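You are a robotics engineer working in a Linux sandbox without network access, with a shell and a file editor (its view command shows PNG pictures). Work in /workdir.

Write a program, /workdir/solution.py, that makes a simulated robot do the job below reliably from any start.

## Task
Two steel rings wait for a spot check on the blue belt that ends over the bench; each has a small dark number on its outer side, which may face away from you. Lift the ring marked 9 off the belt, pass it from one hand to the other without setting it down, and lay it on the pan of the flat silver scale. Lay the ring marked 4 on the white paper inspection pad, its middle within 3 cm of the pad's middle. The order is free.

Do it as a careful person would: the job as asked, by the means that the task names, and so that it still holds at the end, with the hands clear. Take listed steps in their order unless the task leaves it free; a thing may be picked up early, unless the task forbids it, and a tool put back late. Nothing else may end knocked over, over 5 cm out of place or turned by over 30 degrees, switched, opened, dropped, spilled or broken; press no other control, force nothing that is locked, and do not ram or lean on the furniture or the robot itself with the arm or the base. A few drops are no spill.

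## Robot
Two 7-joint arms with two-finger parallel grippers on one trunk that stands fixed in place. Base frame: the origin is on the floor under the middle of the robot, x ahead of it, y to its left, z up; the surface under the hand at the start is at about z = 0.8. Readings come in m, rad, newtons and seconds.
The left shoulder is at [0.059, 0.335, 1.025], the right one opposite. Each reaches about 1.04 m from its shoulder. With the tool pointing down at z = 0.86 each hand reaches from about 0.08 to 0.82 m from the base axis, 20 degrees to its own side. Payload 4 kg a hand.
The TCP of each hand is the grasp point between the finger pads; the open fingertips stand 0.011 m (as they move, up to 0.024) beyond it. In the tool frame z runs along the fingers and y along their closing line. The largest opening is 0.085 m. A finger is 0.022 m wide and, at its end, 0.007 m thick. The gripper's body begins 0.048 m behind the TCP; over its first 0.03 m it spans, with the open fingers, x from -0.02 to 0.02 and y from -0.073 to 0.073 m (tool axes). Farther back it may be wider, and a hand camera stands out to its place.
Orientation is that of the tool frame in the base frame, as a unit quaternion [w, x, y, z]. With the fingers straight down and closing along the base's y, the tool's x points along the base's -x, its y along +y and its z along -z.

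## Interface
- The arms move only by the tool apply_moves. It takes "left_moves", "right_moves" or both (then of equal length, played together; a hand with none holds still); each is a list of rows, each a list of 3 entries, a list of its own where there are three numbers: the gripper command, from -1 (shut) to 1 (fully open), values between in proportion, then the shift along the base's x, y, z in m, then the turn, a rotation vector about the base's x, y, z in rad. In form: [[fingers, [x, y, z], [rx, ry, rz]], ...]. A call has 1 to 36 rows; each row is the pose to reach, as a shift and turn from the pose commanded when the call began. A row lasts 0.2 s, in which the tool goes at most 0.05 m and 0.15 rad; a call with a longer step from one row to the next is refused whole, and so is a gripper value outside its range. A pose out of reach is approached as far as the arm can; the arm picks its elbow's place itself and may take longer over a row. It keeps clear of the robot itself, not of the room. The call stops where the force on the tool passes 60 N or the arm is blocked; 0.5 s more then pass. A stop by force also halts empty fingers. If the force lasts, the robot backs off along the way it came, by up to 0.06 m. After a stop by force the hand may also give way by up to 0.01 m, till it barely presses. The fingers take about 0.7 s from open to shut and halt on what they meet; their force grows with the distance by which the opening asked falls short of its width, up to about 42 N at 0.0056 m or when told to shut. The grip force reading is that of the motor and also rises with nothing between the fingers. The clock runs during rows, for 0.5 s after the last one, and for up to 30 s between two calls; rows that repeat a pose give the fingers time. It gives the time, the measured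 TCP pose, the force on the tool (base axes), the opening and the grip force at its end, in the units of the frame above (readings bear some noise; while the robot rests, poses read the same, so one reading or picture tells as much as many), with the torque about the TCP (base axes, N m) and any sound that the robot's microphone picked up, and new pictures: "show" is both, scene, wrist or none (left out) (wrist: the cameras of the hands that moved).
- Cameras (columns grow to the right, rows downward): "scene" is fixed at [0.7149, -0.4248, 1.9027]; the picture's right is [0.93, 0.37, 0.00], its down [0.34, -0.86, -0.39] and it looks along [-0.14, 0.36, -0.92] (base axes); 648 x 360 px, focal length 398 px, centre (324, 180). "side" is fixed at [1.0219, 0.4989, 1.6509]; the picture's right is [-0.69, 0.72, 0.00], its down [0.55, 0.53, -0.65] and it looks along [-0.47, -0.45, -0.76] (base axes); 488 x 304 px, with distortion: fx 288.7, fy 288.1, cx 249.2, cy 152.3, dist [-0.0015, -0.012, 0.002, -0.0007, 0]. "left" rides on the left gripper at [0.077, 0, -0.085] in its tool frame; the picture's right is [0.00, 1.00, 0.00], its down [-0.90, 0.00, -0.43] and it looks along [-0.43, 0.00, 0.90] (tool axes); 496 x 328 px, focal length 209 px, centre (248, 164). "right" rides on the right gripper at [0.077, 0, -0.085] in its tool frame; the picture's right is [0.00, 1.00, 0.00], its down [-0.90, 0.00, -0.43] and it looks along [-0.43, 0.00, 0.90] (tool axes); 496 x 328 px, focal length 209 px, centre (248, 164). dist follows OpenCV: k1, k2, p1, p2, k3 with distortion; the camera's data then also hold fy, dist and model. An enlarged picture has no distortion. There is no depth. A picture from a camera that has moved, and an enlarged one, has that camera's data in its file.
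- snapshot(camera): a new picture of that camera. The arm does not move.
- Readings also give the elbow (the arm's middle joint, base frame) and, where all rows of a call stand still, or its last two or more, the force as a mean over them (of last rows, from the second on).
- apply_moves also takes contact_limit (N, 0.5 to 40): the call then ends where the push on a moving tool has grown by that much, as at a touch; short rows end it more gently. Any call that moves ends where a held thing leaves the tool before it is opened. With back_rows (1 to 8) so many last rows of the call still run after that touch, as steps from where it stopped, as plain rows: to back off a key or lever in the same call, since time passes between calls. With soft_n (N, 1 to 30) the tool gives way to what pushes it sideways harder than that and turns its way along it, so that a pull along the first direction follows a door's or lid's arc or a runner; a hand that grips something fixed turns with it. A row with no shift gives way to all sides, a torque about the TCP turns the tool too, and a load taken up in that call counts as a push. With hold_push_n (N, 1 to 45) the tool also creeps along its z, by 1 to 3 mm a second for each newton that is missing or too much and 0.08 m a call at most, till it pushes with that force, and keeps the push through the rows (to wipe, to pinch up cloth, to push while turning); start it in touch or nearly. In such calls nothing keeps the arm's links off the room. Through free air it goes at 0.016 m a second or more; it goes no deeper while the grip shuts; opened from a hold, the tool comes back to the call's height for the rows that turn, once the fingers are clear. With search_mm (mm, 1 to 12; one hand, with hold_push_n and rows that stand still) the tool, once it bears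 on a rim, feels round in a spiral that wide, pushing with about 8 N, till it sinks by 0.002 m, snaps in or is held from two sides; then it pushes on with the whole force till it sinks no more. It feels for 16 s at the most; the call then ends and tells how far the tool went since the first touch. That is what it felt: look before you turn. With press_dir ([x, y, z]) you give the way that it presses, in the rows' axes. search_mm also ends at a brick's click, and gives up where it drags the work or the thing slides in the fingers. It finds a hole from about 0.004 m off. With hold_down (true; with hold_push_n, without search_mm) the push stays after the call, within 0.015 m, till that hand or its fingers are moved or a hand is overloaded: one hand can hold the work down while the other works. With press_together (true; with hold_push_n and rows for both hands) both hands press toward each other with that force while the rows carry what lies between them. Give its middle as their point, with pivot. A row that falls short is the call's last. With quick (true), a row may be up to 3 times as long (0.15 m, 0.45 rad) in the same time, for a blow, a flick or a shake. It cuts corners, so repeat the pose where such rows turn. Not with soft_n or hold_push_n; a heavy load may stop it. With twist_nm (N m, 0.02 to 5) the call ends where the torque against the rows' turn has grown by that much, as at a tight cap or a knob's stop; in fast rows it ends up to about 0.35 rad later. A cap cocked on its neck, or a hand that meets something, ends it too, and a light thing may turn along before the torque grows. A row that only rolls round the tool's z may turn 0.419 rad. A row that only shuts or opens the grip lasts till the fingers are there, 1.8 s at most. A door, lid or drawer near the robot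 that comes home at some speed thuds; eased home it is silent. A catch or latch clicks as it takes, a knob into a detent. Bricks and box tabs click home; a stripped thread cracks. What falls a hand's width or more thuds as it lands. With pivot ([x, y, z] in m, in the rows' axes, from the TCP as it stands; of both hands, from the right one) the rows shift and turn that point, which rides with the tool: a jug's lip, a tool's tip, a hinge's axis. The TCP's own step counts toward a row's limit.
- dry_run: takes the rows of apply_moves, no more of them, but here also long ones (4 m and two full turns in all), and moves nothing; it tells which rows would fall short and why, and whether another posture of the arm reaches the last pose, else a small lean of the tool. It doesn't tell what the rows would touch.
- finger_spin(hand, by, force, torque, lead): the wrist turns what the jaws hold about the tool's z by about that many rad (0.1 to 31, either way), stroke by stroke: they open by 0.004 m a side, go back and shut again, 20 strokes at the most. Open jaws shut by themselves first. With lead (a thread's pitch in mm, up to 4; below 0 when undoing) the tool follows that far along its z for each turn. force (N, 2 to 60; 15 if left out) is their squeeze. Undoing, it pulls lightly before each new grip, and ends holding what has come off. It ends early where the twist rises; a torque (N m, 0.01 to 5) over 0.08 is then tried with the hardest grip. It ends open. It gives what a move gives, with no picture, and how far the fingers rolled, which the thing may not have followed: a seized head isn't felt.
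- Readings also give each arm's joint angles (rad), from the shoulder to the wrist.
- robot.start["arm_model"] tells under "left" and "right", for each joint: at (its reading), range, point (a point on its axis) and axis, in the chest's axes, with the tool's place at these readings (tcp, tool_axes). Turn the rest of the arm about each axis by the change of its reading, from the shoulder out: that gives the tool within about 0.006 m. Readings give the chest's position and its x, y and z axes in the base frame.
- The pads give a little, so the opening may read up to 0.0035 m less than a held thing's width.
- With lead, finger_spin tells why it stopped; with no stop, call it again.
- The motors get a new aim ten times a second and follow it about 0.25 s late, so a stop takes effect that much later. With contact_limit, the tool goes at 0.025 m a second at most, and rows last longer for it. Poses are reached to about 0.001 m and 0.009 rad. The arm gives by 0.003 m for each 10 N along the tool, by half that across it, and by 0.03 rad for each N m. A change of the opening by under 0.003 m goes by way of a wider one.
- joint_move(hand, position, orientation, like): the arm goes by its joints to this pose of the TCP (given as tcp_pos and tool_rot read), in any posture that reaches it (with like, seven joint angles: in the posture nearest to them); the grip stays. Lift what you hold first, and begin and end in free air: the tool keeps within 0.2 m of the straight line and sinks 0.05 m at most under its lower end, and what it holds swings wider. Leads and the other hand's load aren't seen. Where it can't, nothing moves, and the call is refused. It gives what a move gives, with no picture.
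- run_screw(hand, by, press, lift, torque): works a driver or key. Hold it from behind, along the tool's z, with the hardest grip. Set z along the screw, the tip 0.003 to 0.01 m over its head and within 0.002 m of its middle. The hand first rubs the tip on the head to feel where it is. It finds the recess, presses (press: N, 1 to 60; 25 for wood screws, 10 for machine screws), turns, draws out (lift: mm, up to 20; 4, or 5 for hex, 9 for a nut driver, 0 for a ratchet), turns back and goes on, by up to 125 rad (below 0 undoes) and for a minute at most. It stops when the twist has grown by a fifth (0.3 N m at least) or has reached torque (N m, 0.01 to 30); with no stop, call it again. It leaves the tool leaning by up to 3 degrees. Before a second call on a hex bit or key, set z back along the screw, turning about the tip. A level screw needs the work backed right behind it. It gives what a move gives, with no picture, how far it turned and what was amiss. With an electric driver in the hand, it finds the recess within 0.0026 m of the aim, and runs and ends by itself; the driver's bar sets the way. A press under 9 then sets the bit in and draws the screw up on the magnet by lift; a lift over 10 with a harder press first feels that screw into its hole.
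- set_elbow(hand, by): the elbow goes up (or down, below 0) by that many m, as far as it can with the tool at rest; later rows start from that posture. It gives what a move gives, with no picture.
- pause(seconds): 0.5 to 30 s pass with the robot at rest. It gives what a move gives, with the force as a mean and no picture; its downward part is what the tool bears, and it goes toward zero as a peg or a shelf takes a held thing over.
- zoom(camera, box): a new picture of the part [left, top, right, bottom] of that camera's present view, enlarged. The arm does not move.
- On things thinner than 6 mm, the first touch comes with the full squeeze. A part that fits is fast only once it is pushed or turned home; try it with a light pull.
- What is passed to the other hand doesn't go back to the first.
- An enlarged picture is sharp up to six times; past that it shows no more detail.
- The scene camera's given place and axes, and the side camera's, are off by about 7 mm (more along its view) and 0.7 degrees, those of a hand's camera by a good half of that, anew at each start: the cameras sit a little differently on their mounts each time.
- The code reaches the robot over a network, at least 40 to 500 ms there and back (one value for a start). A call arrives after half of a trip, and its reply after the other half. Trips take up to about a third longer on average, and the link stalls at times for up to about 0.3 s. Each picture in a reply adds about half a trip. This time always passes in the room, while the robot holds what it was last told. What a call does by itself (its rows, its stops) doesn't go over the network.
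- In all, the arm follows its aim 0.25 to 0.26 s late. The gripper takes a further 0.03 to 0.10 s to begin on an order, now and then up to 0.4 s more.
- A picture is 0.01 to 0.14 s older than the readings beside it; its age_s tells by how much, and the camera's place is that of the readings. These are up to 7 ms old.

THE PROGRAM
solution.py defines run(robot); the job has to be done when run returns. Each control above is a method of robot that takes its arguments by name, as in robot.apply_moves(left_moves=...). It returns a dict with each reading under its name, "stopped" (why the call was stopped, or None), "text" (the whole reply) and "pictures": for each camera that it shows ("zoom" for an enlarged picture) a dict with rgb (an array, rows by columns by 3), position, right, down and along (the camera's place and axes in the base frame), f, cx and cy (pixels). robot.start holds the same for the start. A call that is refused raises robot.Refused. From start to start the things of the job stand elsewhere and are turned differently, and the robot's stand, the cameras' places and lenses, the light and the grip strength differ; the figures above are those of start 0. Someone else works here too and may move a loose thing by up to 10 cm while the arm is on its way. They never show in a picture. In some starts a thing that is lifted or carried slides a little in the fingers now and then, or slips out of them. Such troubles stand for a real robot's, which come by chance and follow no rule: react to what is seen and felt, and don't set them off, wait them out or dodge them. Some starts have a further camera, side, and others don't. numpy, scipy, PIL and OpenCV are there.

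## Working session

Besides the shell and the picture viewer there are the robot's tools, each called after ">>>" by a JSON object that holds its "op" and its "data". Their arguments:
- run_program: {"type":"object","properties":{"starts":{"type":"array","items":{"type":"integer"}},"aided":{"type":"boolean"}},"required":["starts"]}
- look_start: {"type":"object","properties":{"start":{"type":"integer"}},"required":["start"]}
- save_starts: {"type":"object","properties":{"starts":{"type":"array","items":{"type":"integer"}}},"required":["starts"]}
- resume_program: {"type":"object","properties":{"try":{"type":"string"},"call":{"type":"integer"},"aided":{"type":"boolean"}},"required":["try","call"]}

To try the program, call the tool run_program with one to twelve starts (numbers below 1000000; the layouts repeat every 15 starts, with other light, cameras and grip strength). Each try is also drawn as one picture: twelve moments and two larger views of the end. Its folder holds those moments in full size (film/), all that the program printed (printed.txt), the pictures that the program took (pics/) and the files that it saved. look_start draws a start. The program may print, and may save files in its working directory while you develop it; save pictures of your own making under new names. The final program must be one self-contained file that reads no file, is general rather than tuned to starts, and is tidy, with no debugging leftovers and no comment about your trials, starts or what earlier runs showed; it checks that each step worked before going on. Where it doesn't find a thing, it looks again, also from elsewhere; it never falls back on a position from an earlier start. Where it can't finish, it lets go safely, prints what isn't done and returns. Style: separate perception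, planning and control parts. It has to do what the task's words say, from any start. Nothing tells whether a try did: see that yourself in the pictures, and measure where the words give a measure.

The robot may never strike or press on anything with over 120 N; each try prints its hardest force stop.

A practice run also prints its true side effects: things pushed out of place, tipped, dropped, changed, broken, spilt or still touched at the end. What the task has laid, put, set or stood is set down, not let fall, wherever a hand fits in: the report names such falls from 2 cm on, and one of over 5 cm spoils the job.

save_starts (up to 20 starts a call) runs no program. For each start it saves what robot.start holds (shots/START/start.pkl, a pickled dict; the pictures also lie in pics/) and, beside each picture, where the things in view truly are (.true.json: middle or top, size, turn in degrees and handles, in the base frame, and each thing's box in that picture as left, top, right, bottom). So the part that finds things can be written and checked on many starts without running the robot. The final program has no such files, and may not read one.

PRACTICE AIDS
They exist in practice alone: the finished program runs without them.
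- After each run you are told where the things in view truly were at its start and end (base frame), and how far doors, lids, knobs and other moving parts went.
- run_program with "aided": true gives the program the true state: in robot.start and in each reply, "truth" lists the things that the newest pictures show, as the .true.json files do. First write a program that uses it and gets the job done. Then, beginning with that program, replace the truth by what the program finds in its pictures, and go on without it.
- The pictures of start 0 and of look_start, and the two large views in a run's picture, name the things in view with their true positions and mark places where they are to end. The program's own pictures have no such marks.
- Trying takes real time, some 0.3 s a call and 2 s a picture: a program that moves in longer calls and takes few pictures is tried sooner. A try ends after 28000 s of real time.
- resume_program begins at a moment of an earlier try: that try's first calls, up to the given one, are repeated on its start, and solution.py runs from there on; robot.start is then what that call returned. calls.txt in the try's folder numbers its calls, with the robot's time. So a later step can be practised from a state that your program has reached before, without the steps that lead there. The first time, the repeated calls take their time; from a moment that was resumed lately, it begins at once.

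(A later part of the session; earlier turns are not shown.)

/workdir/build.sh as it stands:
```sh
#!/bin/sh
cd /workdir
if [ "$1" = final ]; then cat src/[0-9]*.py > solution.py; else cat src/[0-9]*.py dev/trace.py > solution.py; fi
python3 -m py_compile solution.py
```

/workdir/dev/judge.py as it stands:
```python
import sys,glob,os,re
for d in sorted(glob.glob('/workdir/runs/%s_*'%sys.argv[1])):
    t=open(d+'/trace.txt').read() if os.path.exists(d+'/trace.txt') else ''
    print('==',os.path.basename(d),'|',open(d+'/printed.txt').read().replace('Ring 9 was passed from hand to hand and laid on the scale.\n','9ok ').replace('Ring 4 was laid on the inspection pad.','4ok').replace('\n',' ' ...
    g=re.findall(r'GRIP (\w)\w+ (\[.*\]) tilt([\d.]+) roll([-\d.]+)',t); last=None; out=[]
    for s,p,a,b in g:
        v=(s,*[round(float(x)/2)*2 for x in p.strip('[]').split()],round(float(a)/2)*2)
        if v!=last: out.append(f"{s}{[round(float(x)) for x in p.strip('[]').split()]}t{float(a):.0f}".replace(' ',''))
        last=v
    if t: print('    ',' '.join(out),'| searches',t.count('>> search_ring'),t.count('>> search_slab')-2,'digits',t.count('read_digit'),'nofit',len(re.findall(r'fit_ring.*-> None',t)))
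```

>>> {"op": "run_program", "data": {"starts": [7,14,3,8,13,2], "aided": true}}

```text
start 7: the program ran to its end; ended at 216 s after 117 calls; force stops 0; side effects: none; picture: runs/020_start7/film.png
truly, at the start (base frame, m): steel ring middle [0.89, 0.327, 0.893], turned -27.0 degrees; bench scale pan top [0.408, -0.27, 0.818], turned -90.0 degrees; steel ring middle [0.614, 0.358, 0.893], turned 1.0 degrees; inspection pad middle [0.468, 0.114, 0.804], turned -147.0 degrees; height gauge lever middle [0.648, -0.143, 0.938], turned to -0.0 degrees (shut 0.0, open 60.0); gauge platen middle [0.65, -0.1, 0.838], slid to -0.0 (shut 0.0, open 0.055); height gauge middle [0.67, -0.1, 0.905], turned -90.0 degrees; bench scale middle [0.39, -0.27, 0.809], turned -90.0 degrees; height gauge zero button middle [0.735, -0.055, 0.839], slid to -0.0 (shut 0.0, open 0.004); rubber stamp middle [0.67, -0.245, 0.839], turned -90.0 degrees; bench scale tare button middle [0.304, -0.325, 0.819], slid to -0.0 (shut 0.0, open 0.002); gauge start button middle [0.775, -0.245, 0.864], slid to -0.0 (shut 0.0, open 0.004)
truly, at the end (base frame, m): steel ring middle [0.411, -0.271, 0.831], turned -81.0 degrees; bench scale pan top [0.408, -0.27, 0.818], turned -90.0 degrees; steel ring middle [0.468, 0.115, 0.822], turned -78.0 degrees; inspection pad middle [0.468, 0.114, 0.804], turned -147.0 degrees; bench scale tare button middle [0.304, -0.325, 0.819], slid to -0.0 (shut 0.0, open 0.002); bench scale middle [0.39, -0.27, 0.809], turned -90.0 degrees; height gauge lever middle [0.648, -0.143, 0.938], turned to -0.0 degrees (shut 0.0, open 60.0); air valve middle [0.592, -0.6, 0.86], turned to 0.0 degrees (shut 0.0, open 90.0); rubber stamp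 middle [0.67, -0.245, 0.839], turned -90.0 degrees; nail brush middle [0.7, -0.36, 0.817], turned -88.0 degrees; sponge middle [0.675, -0.485, 0.816]
truly, parts that move: height gauge lever turns from 0 (shut) to 60 (open) degrees: -0 at the start, -0 to -0 on the way, -0 at the end; gauge platen slides from 0 (shut) to 55 (open) mm: -0 at the start, -0 to -0 on the way, -0 at the end; height gauge zero button slides from 0 (shut) to 4 (open) mm: -0 at the start, -0 to -0 on the way, -0 at the end; bench scale tare button slides from 0 (shut) to 2 (open) mm: -0 at the start, -0 to -0 on the way, -0 at the end; gauge start button slides from 0 (shut) to 4 (open) mm: -0 at the start, -0 to -0 on the way, -0 at the end; air valve turns from 0 (shut) to 90 (open) degrees: 0 at the start, 0 to 0 on the way, 0 at the end; belt speed dial turns from 0 (shut) to 120 (open) degrees: 60 at the start, 60 to 60 on the way, 60 at the end; reset button slides from 0 (shut) to 4 (open) mm: -0 at the start, -0 to -0 on the way, -0 at the end
EXP drop:9:l:belt:0.1:0.018:0.035:0
Ring 9: forced drop.
Ring 9 was passed from hand to hand and laid on the scale.
Ring 4 was laid on the inspection pad.

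start 14: the program ran to its end; ended at 221 s after 116 calls; force stops 0; side effects: none; picture: runs/020_start14/film.png
truly, at the start (base frame, m): steel ring middle [0.866, 0.252, 0.893], turned -118.0 degrees; bench scale pan top [0.408, -0.37, 0.818], turned -90.0 degrees; steel ring middle [0.566, 0.26, 0.893], turned -66.0 degrees; inspection pad middle [0.366, 0.033, 0.804], turned -127.0 degrees; height gauge lever middle [0.648, -0.243, 0.938], turned to -0.0 degrees (shut 0.0, open 60.0); bench scale middle [0.39, -0.37, 0.809], turned -90.0 degrees; bench scale tare button middle [0.304, -0.425, 0.819], slid to -0.0 (shut 0.0, open 0.002)
truly, at the end (base frame, m): steel ring middle [0.406, -0.371, 0.831], turned -154.0 degrees; bench scale pan top [0.408, -0.37, 0.818], turned -90.0 degrees; steel ring middle [0.365, 0.034, 0.822], turned -116.0 degrees; inspection pad middle [0.366, 0.033, 0.804], turned -127.0 degrees; bench scale middle [0.39, -0.37, 0.809], turned -90.0 degrees; height gauge lever middle [0.648, -0.243, 0.938], turned to -0.0 degrees (shut 0.0, open 60.0); bench scale tare button middle [0.304, -0.425, 0.819], slid to -0.0 (shut 0.0, open 0.002); rubber stamp middle [0.67, -0.345, 0.839], turned -90.0 degrees; gauge platen middle [0.65, -0.2, 0.838], slid to -0.0 (shut 0.0, open 0.055); height gauge middle [0.67, -0.2, 0.905], turned -90.0 degrees; nail brush middle [0.7, -0.46, 0.817], turned -88.0 degrees
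truly, parts that move: height gauge lever turns from 0 (shut) to 60 (open) degrees: -0 at the start, -0 to -0 on the way, -0 at the end; bench scale tare button slides from 0 (shut) to 2 (open) mm: -0 at the start, -0 to -0 on the way, -0 at the end; gauge platen slides from 0 (shut) to 55 (open) mm: -0 at the start, -0 to -0 on the way, -0 at the end; gauge start button slides from 0 (shut) to 4 (open) mm: -0 at the start, -0 to -0 on the way, -0 at the end; mastering button slides from 0 (shut) to 4 (open) mm: -0 at the start, -0 to -0 on the way, -0 at the end; height gauge zero button slides from 0 (shut) to 4 (open) mm: -0 at the start, -0 to -0 on the way, -0 at the end; tool drawer slides from 0 (shut) to 360 (open) mm: 0 at the start, 0 to 0 on the way, 0 at the end; ramp roller turns from 0 (shut) to 360 (open) degrees: 0 at the start, 0 to 0 on the way, 0 at the end
EXP drop:9:l:belt:0.1:0.018:0.035:0
Ring 9: forced drop.
Ring 9 was passed from hand to hand and laid on the scale.
Ring 4 was laid on the inspection pad.

start 3: the program ran to its end; ended at 203 s after 123 calls; force stops 0; side effects: none; picture: runs/020_start3/film.png
truly, at the start (base frame, m): steel ring middle [0.834, 0.277, 0.893], turned 87.0 degrees; bench scale pan top [0.408, -0.32, 0.818], turned -90.0 degrees; steel ring middle [0.608, 0.289, 0.893], turned -14.0 degrees; inspection pad middle [0.493, 0.014, 0.804], turned -74.0 degrees; height gauge lever middle [0.648, -0.193, 0.938], turned to -0.0 degrees (shut 0.0, open 60.0); bench scale middle [0.39, -0.32, 0.809], turned -90.0 degrees; gauge platen middle [0.65, -0.15, 0.838], slid to -0.0 (shut 0.0, open 0.055); height gauge middle [0.67, -0.15, 0.905], turned -90.0 degrees; bench scale tare button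 middle [0.304, -0.375, 0.819], slid to -0.0 (shut 0.0, open 0.002); rubber stamp middle [0.67, -0.295, 0.839], turned -90.0 degrees; height gauge zero button middle [0.735, -0.105, 0.839], slid to -0.0 (shut 0.0, open 0.004); gauge start button middle [0.775, -0.295, 0.864], slid to -0.0 (shut 0.0, open 0.004); tool drawer middle [0.403, -0.33, 0.687], slid to 0.0 (shut 0.0, open 0.36)
truly, at the end (base frame, m): steel ring middle [0.408, -0.321, 0.831], turned 32.0 degrees; bench scale pan top [0.408, -0.32, 0.818], turned -90.0 degrees; steel ring middle [0.492, 0.013, 0.822], turned -144.0 degrees; inspection pad middle [0.493, 0.014, 0.804], turned -74.0 degrees; bench scale middle [0.39, -0.32, 0.809], turned -90.0 degrees; bench scale tare button middle [0.304, -0.375, 0.819], slid to -0.0 (shut 0.0, open 0.002); height gauge lever middle [0.648, -0.193, 0.938], turned to -0.0 degrees (shut 0.0, open 60.0); rubber stamp middle [0.67, -0.295, 0.839], turned -90.0 degrees; nail brush middle [0.7, -0.41, 0.817], turned -88.0 degrees; air valve middle [0.592, -0.65, 0.86], turned to 0.0 degrees (shut 0.0, open 90.0); gauge platen middle [0.65, -0.15, 0.838], slid to -0.0 (shut 0.0, open 0.055); height gauge middle [0.67, -0.15, 0.905], turned -90.0 degrees; sponge middle [0.675, -0.535, 0.816]; mastering button middle [0.775, -0.35, 0.864], slid to -0.0 (shut 0.0, open 0.004)
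truly, parts that move: height gauge lever turns from 0 (shut) to 60 (open) degrees: -0 at the start, -0 to -0 on the way, -0 at the end; gauge platen slides from 0 (shut) to 55 (open) mm: -0 at the start, -0 to -0 on the way, -0 at the end; bench scale tare button slides from 0 (shut) to 2 (open) mm: -0 at the start, -0 to -0 on the way, -0 at the end; height gauge zero button slides from 0 (shut) to 4 (open) mm: -0 at the start, -0 to -0 on the way, -0 at the end; gauge start button slides from 0 (shut) to 4 (open) mm: -0 at the start, -0 to -0 on the way, -0 at the end; tool drawer slides from 0 (shut) to 360 (open) mm: 0 at the start, 0 to 0 on the way, 0 at the end; air valve turns from 0 (shut) to 90 (open) degrees: 0 at the start, 0 to 0 on the way, 0 at the end; mastering button slides from 0 (shut) to 4 (open) mm: -0 at the start, -0 to -0 on the way, -0 at the end
EXP drop:9:l:belt:0.037:0.003:0.045:-20
Ring 4: the ring slipped out of the left hand.
Ring 9: the left arm has no way to [0.55 0.3  0.93].
Ring 9 was passed from hand to hand and laid on the scale.
Ring 4 was laid on the inspection pad.

start 8: the program ran to its end; ended at 202 s after 136 calls; force stops 0; side effects: none; picture: runs/020_start8/film.png
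truly, at the start (base frame, m): steel ring middle [0.872, 0.298, 0.893], turned 113.0 degrees; bench scale pan top [0.458, -0.32, 0.818], turned -90.0 degrees; steel ring middle [0.721, 0.265, 0.893], turned 2.0 degrees; inspection pad middle [0.426, 0.101, 0.804], turned 85.0 degrees; height gauge lever middle [0.698, -0.193, 0.938], turned to -0.0 degrees (shut 0.0, open 60.0); bench scale middle [0.44, -0.32, 0.809], turned -90.0 degrees; gauge platen middle [0.7, -0.15, 0.838], slid to -0.0 (shut 0.0, open 0.055); height gauge middle [0.72, -0.15, 0.905], turned -90.0 degrees; bench scale tare button middle [0.354, -0.375, 0.819], slid to -0.0 (shut 0.0, open 0.002); rubber stamp middle [0.72, -0.295, 0.839], turned -90.0 degrees; height gauge zero button middle [0.785, -0.105, 0.839], slid to -0.0 (shut 0.0, open 0.004)
truly, at the end (base frame, m): steel ring middle [0.459, -0.326, 0.831], turned 75.0 degrees; bench scale pan top [0.458, -0.32, 0.818], turned -90.0 degrees; steel ring middle [0.428, 0.103, 0.822], turned -67.0 degrees; inspection pad middle [0.426, 0.101, 0.804], turned 85.0 degrees; bench scale tare button middle [0.354, -0.375, 0.819], slid to -0.0 (shut 0.0, open 0.002); bench scale middle [0.44, -0.32, 0.809], turned -90.0 degrees; height gauge lever middle [0.698, -0.193, 0.938], turned to -0.0 degrees (shut 0.0, open 60.0); rubber stamp middle [0.72, -0.295, 0.839], turned -90.0 degrees
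truly, parts that move: height gauge lever turns from 0 (shut) to 60 (open) degrees: -0 at the start, -0 to -0 on the way, -0 at the end; gauge platen slides from 0 (shut) to 55 (open) mm: -0 at the start, -0 to -0 on the way, -0 at the end; bench scale tare button slides from 0 (shut) to 2 (open) mm: -0 at the start, -0 to -0 on the way, -0 at the end; height gauge zero button slides from 0 (shut) to 4 (open) mm: -0 at the start, -0 to -0 on the way, -0 at the end; ramp roller turns from 0 (shut) to 360 (open) degrees: 0 at the start, 0 to 0 on the way, 0 at the end; ramp roller turns from 0 (shut) to 360 (open) degrees: 0 at the start, 0 to 0 on the way, 0 at the end; ramp roller turns from 0 (shut) to 360 (open) degrees: 0 at the start, 0 to 0 on the way, 0 at the end; ramp roller turns from 0 (shut) to 360 (open) degrees: 0 at the start, 0 to 0 on the way, 0 at the end
EXP drop:9:l:belt:0.065:-0.015:0.045:-20
Ring 4: the ring slipped out of the left hand.
Ring 9: forced drop.
Ring 9 was passed from hand to hand and laid on the scale.
Ring 4 was laid on the inspection pad.

start 13: the program ran to its end; ended at 230 s after 115 calls; force stops 0; side effects: none; picture: runs/020_start13/film.png
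truly, at the start (base frame, m): steel ring middle [0.951, 0.326, 0.893], turned -77.0 degrees; bench scale pan top [0.408, -0.27, 0.818], turned -90.0 degrees; steel ring middle [0.763, 0.334, 0.893], turned -162.0 degrees; inspection pad middle [0.452, 0.226, 0.804], turned -107.0 degrees; height gauge lever middle [0.648, -0.143, 0.938], turned to -0.0 degrees (shut 0.0, open 60.0); bench scale middle [0.39, -0.27, 0.809], turned -90.0 degrees; gauge platen middle [0.65, -0.1, 0.838], slid to -0.0 (shut 0.0, open 0.055); height gauge middle [0.67, -0.1, 0.905], turned -90.0 degrees; bench scale tare button middle [0.304, -0.325, 0.819], slid to -0.0 (shut 0.0, open 0.002)
truly, at the end (base frame, m): steel ring middle [0.406, -0.269, 0.831], turned -122.0 degrees; bench scale pan top [0.408, -0.27, 0.818], turned -90.0 degrees; steel ring middle [0.45, 0.227, 0.822], turned -152.0 degrees; inspection pad middle [0.452, 0.226, 0.804], turned -107.0 degrees; bench scale tare button middle [0.304, -0.325, 0.819], slid to -0.0 (shut 0.0, open 0.002); bench scale middle [0.39, -0.27, 0.809], turned -90.0 degrees; height gauge lever middle [0.648, -0.143, 0.938], turned to -0.0 degrees (shut 0.0, open 60.0); rubber stamp middle [0.67, -0.245, 0.839], turned -90.0 degrees; nail brush middle [0.7, -0.36, 0.817], turned -88.0 degrees; sponge middle [0.675, -0.485, 0.816]; belt speed dial middle [0.775, -0.415, 0.87], turned to 60.0 degrees (shut 0.0, open 120.0)
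truly, parts that move: height gauge lever turns from 0 (shut) to 60 (open) degrees: -0 at the start, -0 to -0 on the way, -0 at the end; gauge platen slides from 0 (shut) to 55 (open) mm: -0 at the start, -0 to -0 on the way, -0 at the end; bench scale tare button slides from 0 (shut) to 2 (open) mm: -0 at the start, -0 to -0 on the way, -0 at the end; air valve turns from 0 (shut) to 90 (open) degrees: 0 at the start, 0 to 0 on the way, 0 at the end; belt speed dial turns from 0 (shut) to 120 (open) degrees: 60 at the start, 60 to 60 on the way, 60 at the end; reset button slides from 0 (shut) to 4 (open) mm: -0 at the start, -0 to -0 on the way, -0 at the end; ramp roller turns from 0 (shut) to 360 (open) degrees: 0 at the start, 0 to 0 on the way, 0 at the end; ramp roller turns from 0 (shut) to 360 (open) degrees: 0 at the start, 0 to 0 on the way, 0 at the end
EXP drop:9:l:belt:0.037:-0.015:0.045:-20
Ring 9: forced drop.
Ring 9 was passed from hand to hand and laid on the scale.
Ring 4 was laid on the inspection pad.

start 2: the program ran to its end; ended at 157 s after 98 calls; force stops 0; side effects: none; picture: runs/020_start2/film.png
truly, at the start (base frame, m): steel ring middle [0.881, 0.269, 0.893], turned -174.0 degrees; bench scale pan top [0.408, -0.32, 0.818], turned -90.0 degrees; steel ring middle [0.677, 0.304, 0.893], turned 60.0 degrees; inspection pad middle [0.494, 0.093, 0.804], turned -21.0 degrees; height gauge lever middle [0.648, -0.193, 0.938], turned to -0.0 degrees (shut 0.0, open 60.0); gauge platen middle [0.65, -0.15, 0.838], slid to -0.0 (shut 0.0, open 0.055); height gauge middle [0.67, -0.15, 0.905], turned -90.0 degrees; bench scale middle [0.39, -0.32, 0.809], turned -90.0 degrees; height gauge zero button middle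 [0.735, -0.105, 0.839], slid to -0.0 (shut 0.0, open 0.004); rubber stamp middle [0.67, -0.295, 0.839], turned -90.0 degrees; bench scale tare button middle [0.304, -0.375, 0.819], slid to -0.0 (shut 0.0, open 0.002)
truly, at the end (base frame, m): steel ring middle [0.407, -0.32, 0.831], turned 126.0 degrees; bench scale pan top [0.408, -0.32, 0.818], turned -90.0 degrees; steel ring middle [0.493, 0.093, 0.822], turned -19.0 degrees; inspection pad middle [0.494, 0.093, 0.804], turned -21.0 degrees; bench scale middle [0.39, -0.32, 0.809], turned -90.0 degrees; bench scale tare button middle [0.304, -0.375, 0.819], slid to -0.0 (shut 0.0, open 0.002); height gauge lever middle [0.648, -0.193, 0.938], turned to -0.0 degrees (shut 0.0, open 60.0); rubber stamp middle [0.67, -0.295, 0.839], turned -90.0 degrees; nail brush middle [0.7, -0.41, 0.817], turned -88.0 degrees; air valve middle [0.592, -0.65, 0.86], turned to 0.0 degrees (shut 0.0, open 90.0); gauge platen middle [0.65, -0.15, 0.838], slid to -0.0 (shut 0.0, open 0.055); height gauge middle [0.67, -0.15, 0.905], turned -90.0 degrees; sponge middle [0.675, -0.535, 0.816]
truly, parts that move: height gauge lever turns from 0 (shut) to 60 (open) degrees: -0 at the start, -0 to -0 on the way, -0 at the end; gauge platen slides from 0 (shut) to 55 (open) mm: -0 at the start, -0 to -0 on the way, -0 at the end; height gauge zero button slides from 0 (shut) to 4 (open) mm: -0 at the start, -0 to -0 on the way, -0 at the end; bench scale tare button slides from 0 (shut) to 2 (open) mm: -0 at the start, -0 to -0 on the way, -0 at the end; air valve turns from 0 (shut) to 90 (open) degrees: 0 at the start, 0 to 0 on the way, 0 at the end; ramp roller turns from 0 (shut) to 360 (open) degrees: 0 at the start, 0 to 0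 on the way, 0 at the end; ramp roller turns from 0 (shut) to 360 (open) degrees: 0 at the start, 0 to 0 on the way, 0 at the end; ramp roller turns from 0 (shut) to 360 (open) degrees: 0 at the start, 0 to 0 on the way, 0 at the end
EXP wall:-1:40
Ring 9 was passed from hand to hand and laid on the scale.
Ring 4 was laid on the inspection pad.
```

```bash
cd /workdir && ./build.sh final && md5sum solution.py && python3 dev/judge.py 020 | cut -c1-420; for s in 7 14 8 13; do echo "--- $s"; awk '/EXP drop/{f=1} f' runs/020_start$s/trace.txt | grep -E "choose_grip|^  [LR] |taking" | cut -c1-175 | sed -n 1,26p | grep -vE "rows3 " ; done
```

```text
91db83d0dc35256628c9fc2b9149c44d  solution.py
== 020_start13 | EXP drop:9:l:belt:0.037:-0.015:0.045:-20 Ring 9: forced drop. 9ok 4ok 
     l[-3,0,7]t24 l[-3,0,7]t24 l[-2,0,8]t53 l[-1,0,8]t55 r[-6,-32,17]t27 | searches 1 0 digits 6 nofit 0
== 020_start14 | EXP drop:9:l:belt:0.1:0.018:0.035:0 Ring 9: forced drop. 9ok 4ok 
     l[-2,0,7]t25 l[-4,0,7]t53 l[-4,0,7]t53 r[-6,-32,16]t27 r[-6,-32,16]t26 r[-6,-32,17]t28 | searches 2 0 digits 5 nofit 2
== 020_start2 | EXP wall:-1:40 9ok 4ok 
     l[-5,-34,18]t40 l[-6,-32,18]t40 l[-6,-32,15]t40 l[-7,-32,18]t41 l[-7,-32,18]t41 l[-7,-32,17]t42 l[-7,-32,17]t42 r[-6,-32,21]t35 r[-7,-32,18]t35 r[-7,-33,18]t35 | searches 0 0 digits 6 nofit 0
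== 020_start3 | EXP drop:9:l:belt:0.037:0.003:0.045:-20 Ring 4: the ring slipped out of the left hand. Ring 9: the left arm has no way to [0.55 0.3  0.93]. 9ok 4ok 
     l[-4,0,5]t15 l[-4,0,6]t53 l[-3,0,5]t53 r[-6,-33,18]t26 r[-6,-33,19]t24 | searches 1 0 digits 13 nofit 1
== 020_start7 | EXP drop:9:l:belt:0.1:0.018:0.035:0 Ring 9: forced drop. 9ok 4ok 
     l[-2,0,6]t24 l[-4,0,7]t53 l[-4,0,7]t54 r[-6,-33,17]t26 r[-6,-33,18]t27 | searches 1 0 digits 6 nofit 0
== 020_start8 | EXP drop:9:l:belt:0.065:-0.015:0.045:-20 Ring 4: the ring slipped out of the left hand. Ring 9: forced drop. 9ok 4ok 
     l[-5,0,10]t25 l[-4,0,12]t24 l[-6,0,8]t54 r[-6,-33,18]t28 r[-6,-33,18]t29 r[-6,-33,18]t28 | searches 3 0 digits 6 nofit 1
--- 7
  L t103.6 rows5  [0.61  0.362 0.971] h0 t53 err [-1.6  1.5 -0.6] q [-0.6  0.4 -0.6  2.2 -0.3 -0.4  0.5] el1.41 w0.0845 F [-0.2  0.5  0.4]  
  L t108.1 rows8  [0.583 0.36  1.046] h0 t30 err [-1.   1.9  1.2] q [ 0.2  0.2  0.4  1.8 -0.2  0.6  0.3] el1.44 w0.0845 F [-0.3  0.4  0.1]  
    taking_grip P[-0.004  0.     0.007]lean127.0h0 -> [130,P[-0.006 -0.033  0.018]lean152.0h0] (0.0s)
    choose_grip  left ring9@P[0.62  0.365 0.893]lean0.5h-0 -> [0.000,P[-0.004  0.     0.007]lean127.0h0,[P[0.452 0.346 0.937]lean127.0h-70,P[ 0.412 -0.036  0.865]lean127.0h-80
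  L t113.2 rows8  [0.616 0.365 0.933] h0 t53 err [0.  0.7 0.6] q [-0.6  0.6 -0.7  2.3 -0.4 -0.6  0.6] el1.38 w0.0845 F [-0.6  0.1  0.6]  
  L t115.0 rows2  [0.615 0.364 0.932] h0 t54 err [0.3 0.4 1.1] q [-0.6  0.6 -0.7  2.3 -0.4 -0.6  0.6] el1.38 w0.0845 F [-0.1 -0.1  0.4]  
  L t116.3 rows2  [0.615 0.364 0.933] h0 t54 err [0.4 0.6 1.2] q [-0.6  0.6 -0.7  2.3 -0.4 -0.6  0.6] el1.38 w0.0845 F [ 0.4 -0.4 -0.7]  
  L t118.6 rows2 feel [0.616 0.364 0.901] h0 t54 err [0.6 1.5 2.3] q [-0.6  0.7 -0.7  2.3 -0.3 -0.7  0.6] el1.35 w0.0845 F [0.3 0.6 0.3]  
  L t122.3 rows6  [0.609 0.364 0.936] h0 t54 err [-1.3  1.2  2.3] q [-0.6  0.6 -0.7  2.3 -0.4 -0.6  0.6] el1.38 w0.0801 F [ 0.7 -0.2 -3.7]  
  L t126.4 rows16  [0.451 0.346 0.936] h-70 t53 err [-0.7  0.8  0.7] q [-1.5  1.2 -1.5  2.   0.4  0.8  1.1] el1.17 w0.0801 F [-0.5  0.  -3.7]  
  L t130.1 call0.19707334291743117  [0.451 0.346 0.936] h-70 t53 err [-0.6  1.1  1.2] q [-1.1  0.6 -0.6  2.  -0.7  1.   2.3] el1.36 w0.0801 F [-0.2  0.4 -4.6]  
    taking_grip P[-0.004  0.     0.007]lean127.0h0 -> [130,P[-0.006 -0.033  0.018]lean152.0h0] (0.0s)
  L t135.8 rows19  [ 0.452 -0.036  0.865] h-80 t53 err [-3.2  0.3  1.7] q [-0.4  1.2 -1.3  2.1 -1.1 -0.3  2.4] el1.18 w0.0801 F [-0.3 -0.2 -3.5]  
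  L t141.0 call0.07937182163294887  [ 0.452 -0.036  0.865] h-80 t53 err [-3.1 -0.   1.7] q [-0.3  1.  -1.   2.1  0.6 -0.1  0.6] el1.25 w0.0801 F [-0.7 -0.5 -3.9]  
    taking_grip P[-0.004  0.     0.007]lean126.4h1 -> [130,P[-0.006 -0.033  0.018]lean152.0h0] (0.0s)
  R t147.7 rows16  [ 0.447 -0.102  0.963] h50 t28 err [-0.9  1.3  1.6] q [-0.2  0.2 -0.6  2.1 -0.2  0.4  0.6] el1.43 w0.032 F [-0.6  0.9 -0.4]  
  R t154.0 rows2  [ 0.468 -0.077  0.903] h50 t28 err [0.1 2.  0.8] q [ 0.   0.4 -0.5  2.1 -0.   0.2  0.5] el1.41 w0.032 F [ 0.2  0.3 -0.1]  
  R t155.2 rows2  [ 0.468 -0.075  0.904] h50 t28 err [0.1 1.5 0.1] q [ 0.   0.4 -0.5  2.1 -0.   0.2  0.5] el1.41 w0.032 F [-0.5  0.1 -0.5]  
--- 14
  L t107.8 rows5  [0.608 0.261 0.969] h0 t53 err [ 0.2 -0.6 -0.3] q [ 0.1  0.3 -0.1  2.2 -0.6 -0.4  0.4] el1.42 w0.0847 F [ 0.1  0.2 -0.8]  
  L t112.7 rows8  [0.579 0.265 1.039] h0 t30 err [-0.5 -0.8 -0. ] q [ 1.1  0.4  1.3  1.8 -0.6  0.7  0.4] el1.42 w0.0847 F [ 0.3 -0.1 -0.7]  
    taking_grip P[-0.004  0.     0.007]lean127.0h0 -> [130,P[-0.006 -0.033  0.018]lean152.0h0] (0.0s)
    choose_grip  left ring9@P[0.608 0.267 0.892]lean0.6h-0 -> [-20.000,P[-0.004  0.     0.007]lean127.0h0,[P[0.449 0.247 0.937]lean127.0h-70,P[0.379 0.184 0.865]lean127.0h-80]
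  L t117.0 rows7  [0.579 0.265 1.13 ] h0 t30 err [-0.5 -0.6 -0.4] q [ 1.2  0.3  1.4  1.6 -0.4  1.   0.2] el1.42 w0.0847 F [0.3 0.9 0.6]  
  L t121.5 call  [0.64 0.3  1.24] h0 t36 err [ 0.3 -0.1 -0.6] q [ 0.1  0.2  0.   1.2  0.   1.1 -0.1] el1.44 w0.0847 F [0.2 0.7 0.6]  
  L t125.6 rows16  [0.604 0.268 0.931] h-20 t53 err [ 0.5  1.3 -0.2] q [-0.7  0.7 -0.9  2.3 -0.3 -0.5  0.8] el1.36 w0.0847 F [-0.4  0.  -0.5]  
  L t127.4 rows2  [0.603 0.266 0.931] h-20 t53 err [0.4 0.4 0.2] q [-0.7  0.7 -0.9  2.3 -0.3 -0.5  0.8] el1.36 w0.0847 F [-0.5  0.2  0.3]  
  L t129.7 rows2 feel [0.604 0.267 0.899] h-20 t53 err [-0.3  0.9  0.3] q [-0.7  0.8 -0.9  2.3 -0.3 -0.6  0.9] el1.33 w0.0847 F [ 0.1 -1.  -0.4]  
  L t133.4 rows6  [0.598 0.269 0.934] h-20 t53 err [0.5 0.3 0.5] q [-0.8  0.7 -1.   2.3 -0.3 -0.5  0.8] el1.36 w0.0795 F [ 0.5  0.2 -3.5]  
  L t136.8 rows12  [0.449 0.246 0.938] h-70 t53 err [-0.2 -0.3 -0.5] q [-1.3  1.  -1.4  2.2  0.2  0.5  1.2] el1.25 w0.0795 F [ 0.3  0.5 -2.9]  
  L t139.8 call0.10520282999018682  [0.449 0.246 0.938] h-70 t53 err [-0.  -0.3 -0.1] q [-1.1  0.7 -0.9  2.2 -0.7  0.6  2.1] el1.35 w0.0795 F [-0.6  1.  -4.1]  
    taking_grip P[-0.004  0.     0.007]lean127.0h0 -> [130,P[-0.006 -0.033  0.018]lean152.0h0] (0.0s)
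  L t143.2 rows8  [0.379 0.184 0.865] h-80 t53 err [ 0.6 -0.2 -0.4] q [-1.   0.9 -1.   2.3 -0.7  0.3  2.3] el1.28 w0.0795 F [-0.3  0.9 -4.3]  
    taking_grip P[-0.004 -0.     0.007]lean126.8h0 -> [130,P[-0.006 -0.033  0.018]lean152.0h0] (0.0s)
  R t151.8 rows24  [0.372 0.119 0.965] h50 t28 err [0.  0.3 0.6] q [ 0.6  0.4 -0.5  1.8  0.5  0.5 -0.6] el1.41 w0.0325 F [-0.6 -0.3 -0.1]  
  R t158.2 rows2  [0.392 0.143 0.905] h50 t28 err [ 0.2 -0.3  0.1] q [ 0.7  0.5 -0.4  1.8  0.6  0.4 -0.7] el1.38 w0.0325 F [-0.1  0.2 -0.4]  
  R t160.5 rows2 feel [0.401 0.155 0.877] h50 t28 err [-0.2  0.3  0.7] q [ 0.8  0.6 -0.3  1.8  0.7  0.3 -0.7] el1.37 w0.0325 F [0.2 0.  0.5]  
--- 8
  L t108.0 rows5  [0.623 0.281 0.98 ] h-20 t53 err [0.6 2.2 2.4] q [-0.8  0.5 -0.9  2.1 -0.1 -0.2  0.6] el1.39 w0.0849 F [ 1.2 -0.1 -0.2]  
  L t111.8 rows9  [0.59  0.274 1.051] h0 t30 err [2.8 1.3 1.6] q [ 0.3  0.2  0.1  1.8  0.1  0.7 -0.2] el1.44 w0.0849 F [0.9 0.2 0.4]  
    taking_grip P[-0.004  0.     0.007]lean127.0h0 -> [130,P[-0.006 -0.033  0.018]lean152.0h0] (0.0s)
    choose_grip  left ring9@P[0.633 0.277 0.893]lean0.3h-0 -> [-40.000,P[-0.004  0.     0.007]lean127.0h0,[P[0.497 0.296 0.937]lean127.0h-70,P[ 0.457 -0.036  0.865]lean127.0h-
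  L t116.0 rows12  [0.63  0.279 0.932] h-40 t53 err [1.5 1.4 0.9] q [-1.   0.9 -1.1  2.  -0.1  0.   1.1] el1.30 w0.0849 F [-0.4  0.7 -0.3]  
  L t117.1 rows2  [0.63  0.279 0.932] h-40 t53 err [1.6 0.8 0.5] q [-1.   0.9 -1.1  2.  -0.1  0.   1.1] el1.30 w0.0849 F [-0.4 -0.5  0.4]  
  L t118.1 rows2  [0.632 0.28  0.932] h-40 t53 err [1.2 1.8 1.1] q [-1.   0.9 -1.1  2.  -0.1  0.   1.1] el1.30 w0.0849 F [-0.3  0.1  0.2]  
  L t119.1 rows2  [0.631 0.281 0.933] h-40 t53 err [1.5 2.1 0.6] q [-1.   0.9 -1.1  2.  -0.1  0.   1.1] el1.30 w0.0849 F [-1.  -0.5 -0.2]  
  L t121.1 rows2 feel [0.632 0.281 0.901] h-40 t53 err [3.2 1.1 0.8] q [-0.9  1.  -1.1  2.  -0.  -0.   1.1] el1.27 w0.0849 F [ 1.  -0.5 -0.6]  
  L t124.2 rows6  [0.627 0.285 0.936] h-40 t53 err [2.5 1.2 0.6] q [-1.   0.9 -1.1  2.  -0.1  0.   1.1] el1.30 w0.0798 F [ 0.6  0.  -4. ]  
  L t126.7 rows9  [0.495 0.298 0.938] h-70 t53 err [ 0.9  0.8 -0.1] q [-1.3  1.  -1.3  1.9  0.1  0.6  1.4] el1.25 w0.0798 F [-0.5 -0.2 -3.3]  
  L t129.2 call0.10882076224872828  [0.495 0.298 0.938] h-70 t53 err [ 0.7  0.9 -0.1] q [-1.   0.7 -0.7  2.  -0.7  0.8  2.2] el1.36 w0.0798 F [-0.3  0.1 -4. ]  
    taking_grip P[-0.006  0.     0.008]lean126.5h-1 -> [130,P[-0.006 -0.033  0.018]lean152.0h0] (0.0s)
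  L t134.7 rows21  [ 0.457 -0.034  0.866] h-80 t54 err [0.2 0.7 0. ] q [-0.4  1.1 -1.2  2.1 -0.9 -0.2  2.2] el1.20 w0.0798 F [ 0.2 -1.  -3.9]  
  L t138.6 call0.05420906241488921  [ 0.457 -0.034  0.866] h-80 t54 err [0.1 0.6 0.2] q [-0.3  1.  -1.   2.1  0.5 -0.1  0.7] el1.25 w0.0798 F [ 0.4  0.6 -3.4]  
    taking_grip P[-0.006 -0.     0.008]lean126.6h-1 -> [130,P[-0.006 -0.033  0.018]lean152.0h0] (0.0s)
  R t144.6 rows16  [ 0.449 -0.102  0.964] h50 t28 err [ 0.4  2.4 -0. ] q [-0.2  0.2 -0.7  2.1 -0.1  0.4  0.6] el1.43 w0.0316 F [ 0.2  0.2 -0.5]  
  R t146.3 rows4  [ 0.461 -0.088  0.929] h50 t28 err [-0.3  0.3  0.7] q [-0.   0.3 -0.6  2.1 -0.   0.3  0.5] el1.42 w0.0316 F [-0.3  0.1 -0.7]  
  R t149.2 rows2  [ 0.47  -0.077  0.904] h50 t28 err [-0.4  0.7  0.4] q [ 0.   0.4 -0.5  2.1  0.   0.2  0.4] el1.41 w0.0316 F [-0.4 -0.2  0. ]  
--- 13
  L t118.7 rows5  [0.544 0.33  0.979] h-20 t53 err [ 0.7  1.2 -0.2] q [-1.2  0.5 -1.2  2.3  0.  -0.2  0.6] el1.39 w0.0853 F [-0.2 -0.5  0.1]  
  L t123.0 rows9  [0.508 0.318 1.041] h0 t30 err [ 1.5  2.5 -2. ] q [-0.7  0.1 -0.8  2.   0.1  0.6 -0.1] el1.45 w0.0853 F [ 0.7  0.4 -0.4]  
    taking_grip P[-0.004  0.     0.007]lean127.0h0 -> [130,P[-0.006 -0.033  0.018]lean152.0h0] (0.0s)
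    choose_grip  left ring9@P[0.544 0.31  0.9  ]lean11.7h0 -> [-40.000,P[-0.004  0.     0.007]lean127.0h0,[P[0.446 0.346 0.937]lean127.0h-70,P[0.406 0.084 0.865]lean127.0h-80]
  L t128.6 rows11  [0.549 0.313 0.939] h-39 t44 err [ 0.2  2.8 -2.2] q [-1.1  0.7 -1.1  2.  -0.1  0.3  1. ] el1.34 w0.0853 F [-0.4  0.4  0.1]  
  L t130.7 rows2  [0.55  0.313 0.939] h-39 t44 err [ 0.2  2.4 -1.4] q [-1.1  0.7 -1.1  2.  -0.1  0.3  1. ] el1.34 w0.0853 F [-0.2  0.1 -0.7]  
  L t132.0 rows2  [0.55  0.316 0.938] h-39 t44 err [ 0.   2.9 -0.6] q [-1.1  0.7 -1.1  2.  -0.1  0.3  1. ] el1.34 w0.0853 F [-0.4 -0.8 -0.6]  
  L t133.3 rows2  [0.55  0.316 0.939] h-39 t44 err [ 0.7  2.3 -0. ] q [-1.1  0.7 -1.1  2.  -0.   0.3  1. ] el1.34 w0.0853 F [-0.2 -0.8  0.2]  
  L t134.7 rows2  [0.55  0.316 0.939] h-39 t44 err [ 1.1  2.6 -0.7] q [-1.1  0.7 -1.1  2.  -0.1  0.3  1. ] el1.34 w0.0853 F [ 0.7  0.3 -0.2]  
  L t137.1 rows2 feel [0.544 0.316 0.908] h-39 t44 err [-1.1  4.3 -0.3] q [-1.1  0.8 -1.1  2.1 -0.   0.2  1. ] el1.32 w0.0853 F [-0.5  0.   0. ]  
  L t140.9 rows6  [0.54  0.32  0.944] h-39 t44 err [-0.5  2.   1. ] q [-1.2  0.7 -1.2  2.  -0.   0.3  1. ] el1.34 w0.0798 F [-0.8  0.5 -3.8]  
  L t143.8 rows9  [0.446 0.343 0.938] h-70 t53 err [-0.2  1.1 -0.1] q [-1.5  1.1 -1.4  2.   0.2  0.8  1.4] el1.23 w0.0798 F [ 0.8 -0.1 -3. ]  
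  L t146.7 call0.1338610866947525  [0.446 0.343 0.938] h-70 t53 err [ 0.7  1.4 -0.3] q [-1.2  0.7 -0.7  2.  -0.6  0.9  2.2] el1.36 w0.0798 F [ 0.1 -0.4 -3.3]  
    taking_grip P[-0.002 -0.     0.008]lean126.7h-1 -> [130,P[-0.006 -0.033  0.018]lean152.0h0] (0.0s)
  L t151.9 rows14  [0.406 0.081 0.866] h-80 t53 err [ 2.   3.  -0.7] q [-0.7  1.1 -1.2  2.3 -1.  -0.1  2.4] el1.21 w0.0798 F [ 0.2 -0.3 -3.2]  
    taking_grip P[-0.001 -0.001  0.008]lean126.5h-2 -> [130,P[-0.006 -0.033  0.018]lean152.0h0] (0.0s)
  R t159.9 rows20  [0.397 0.016 0.965] h50 t28 err [-0.4 -0.9  0.7] q [ 0.3  0.3 -0.6  2.   0.3  0.4 -0.2] el1.43 w0.0314 F [ 0.6  0.7 -0.3]  
  R t166.9 rows2  [0.417 0.039 0.904] h50 t30 err [-0.3 -0.  -2.1] q [ 0.5  0.4 -0.4  2.   0.4  0.2 -0.3] el1.41 w0.0314 F [ 0.5 -0.2  0.4]  
```

```bash
cd /workdir && cp solution.py backup/final_v2.py && grep -cE "open\(|trace|pickle|truth|EXP" solution.py; awk 'length>120' solution.py | wc -l
```

```text
0
0
```

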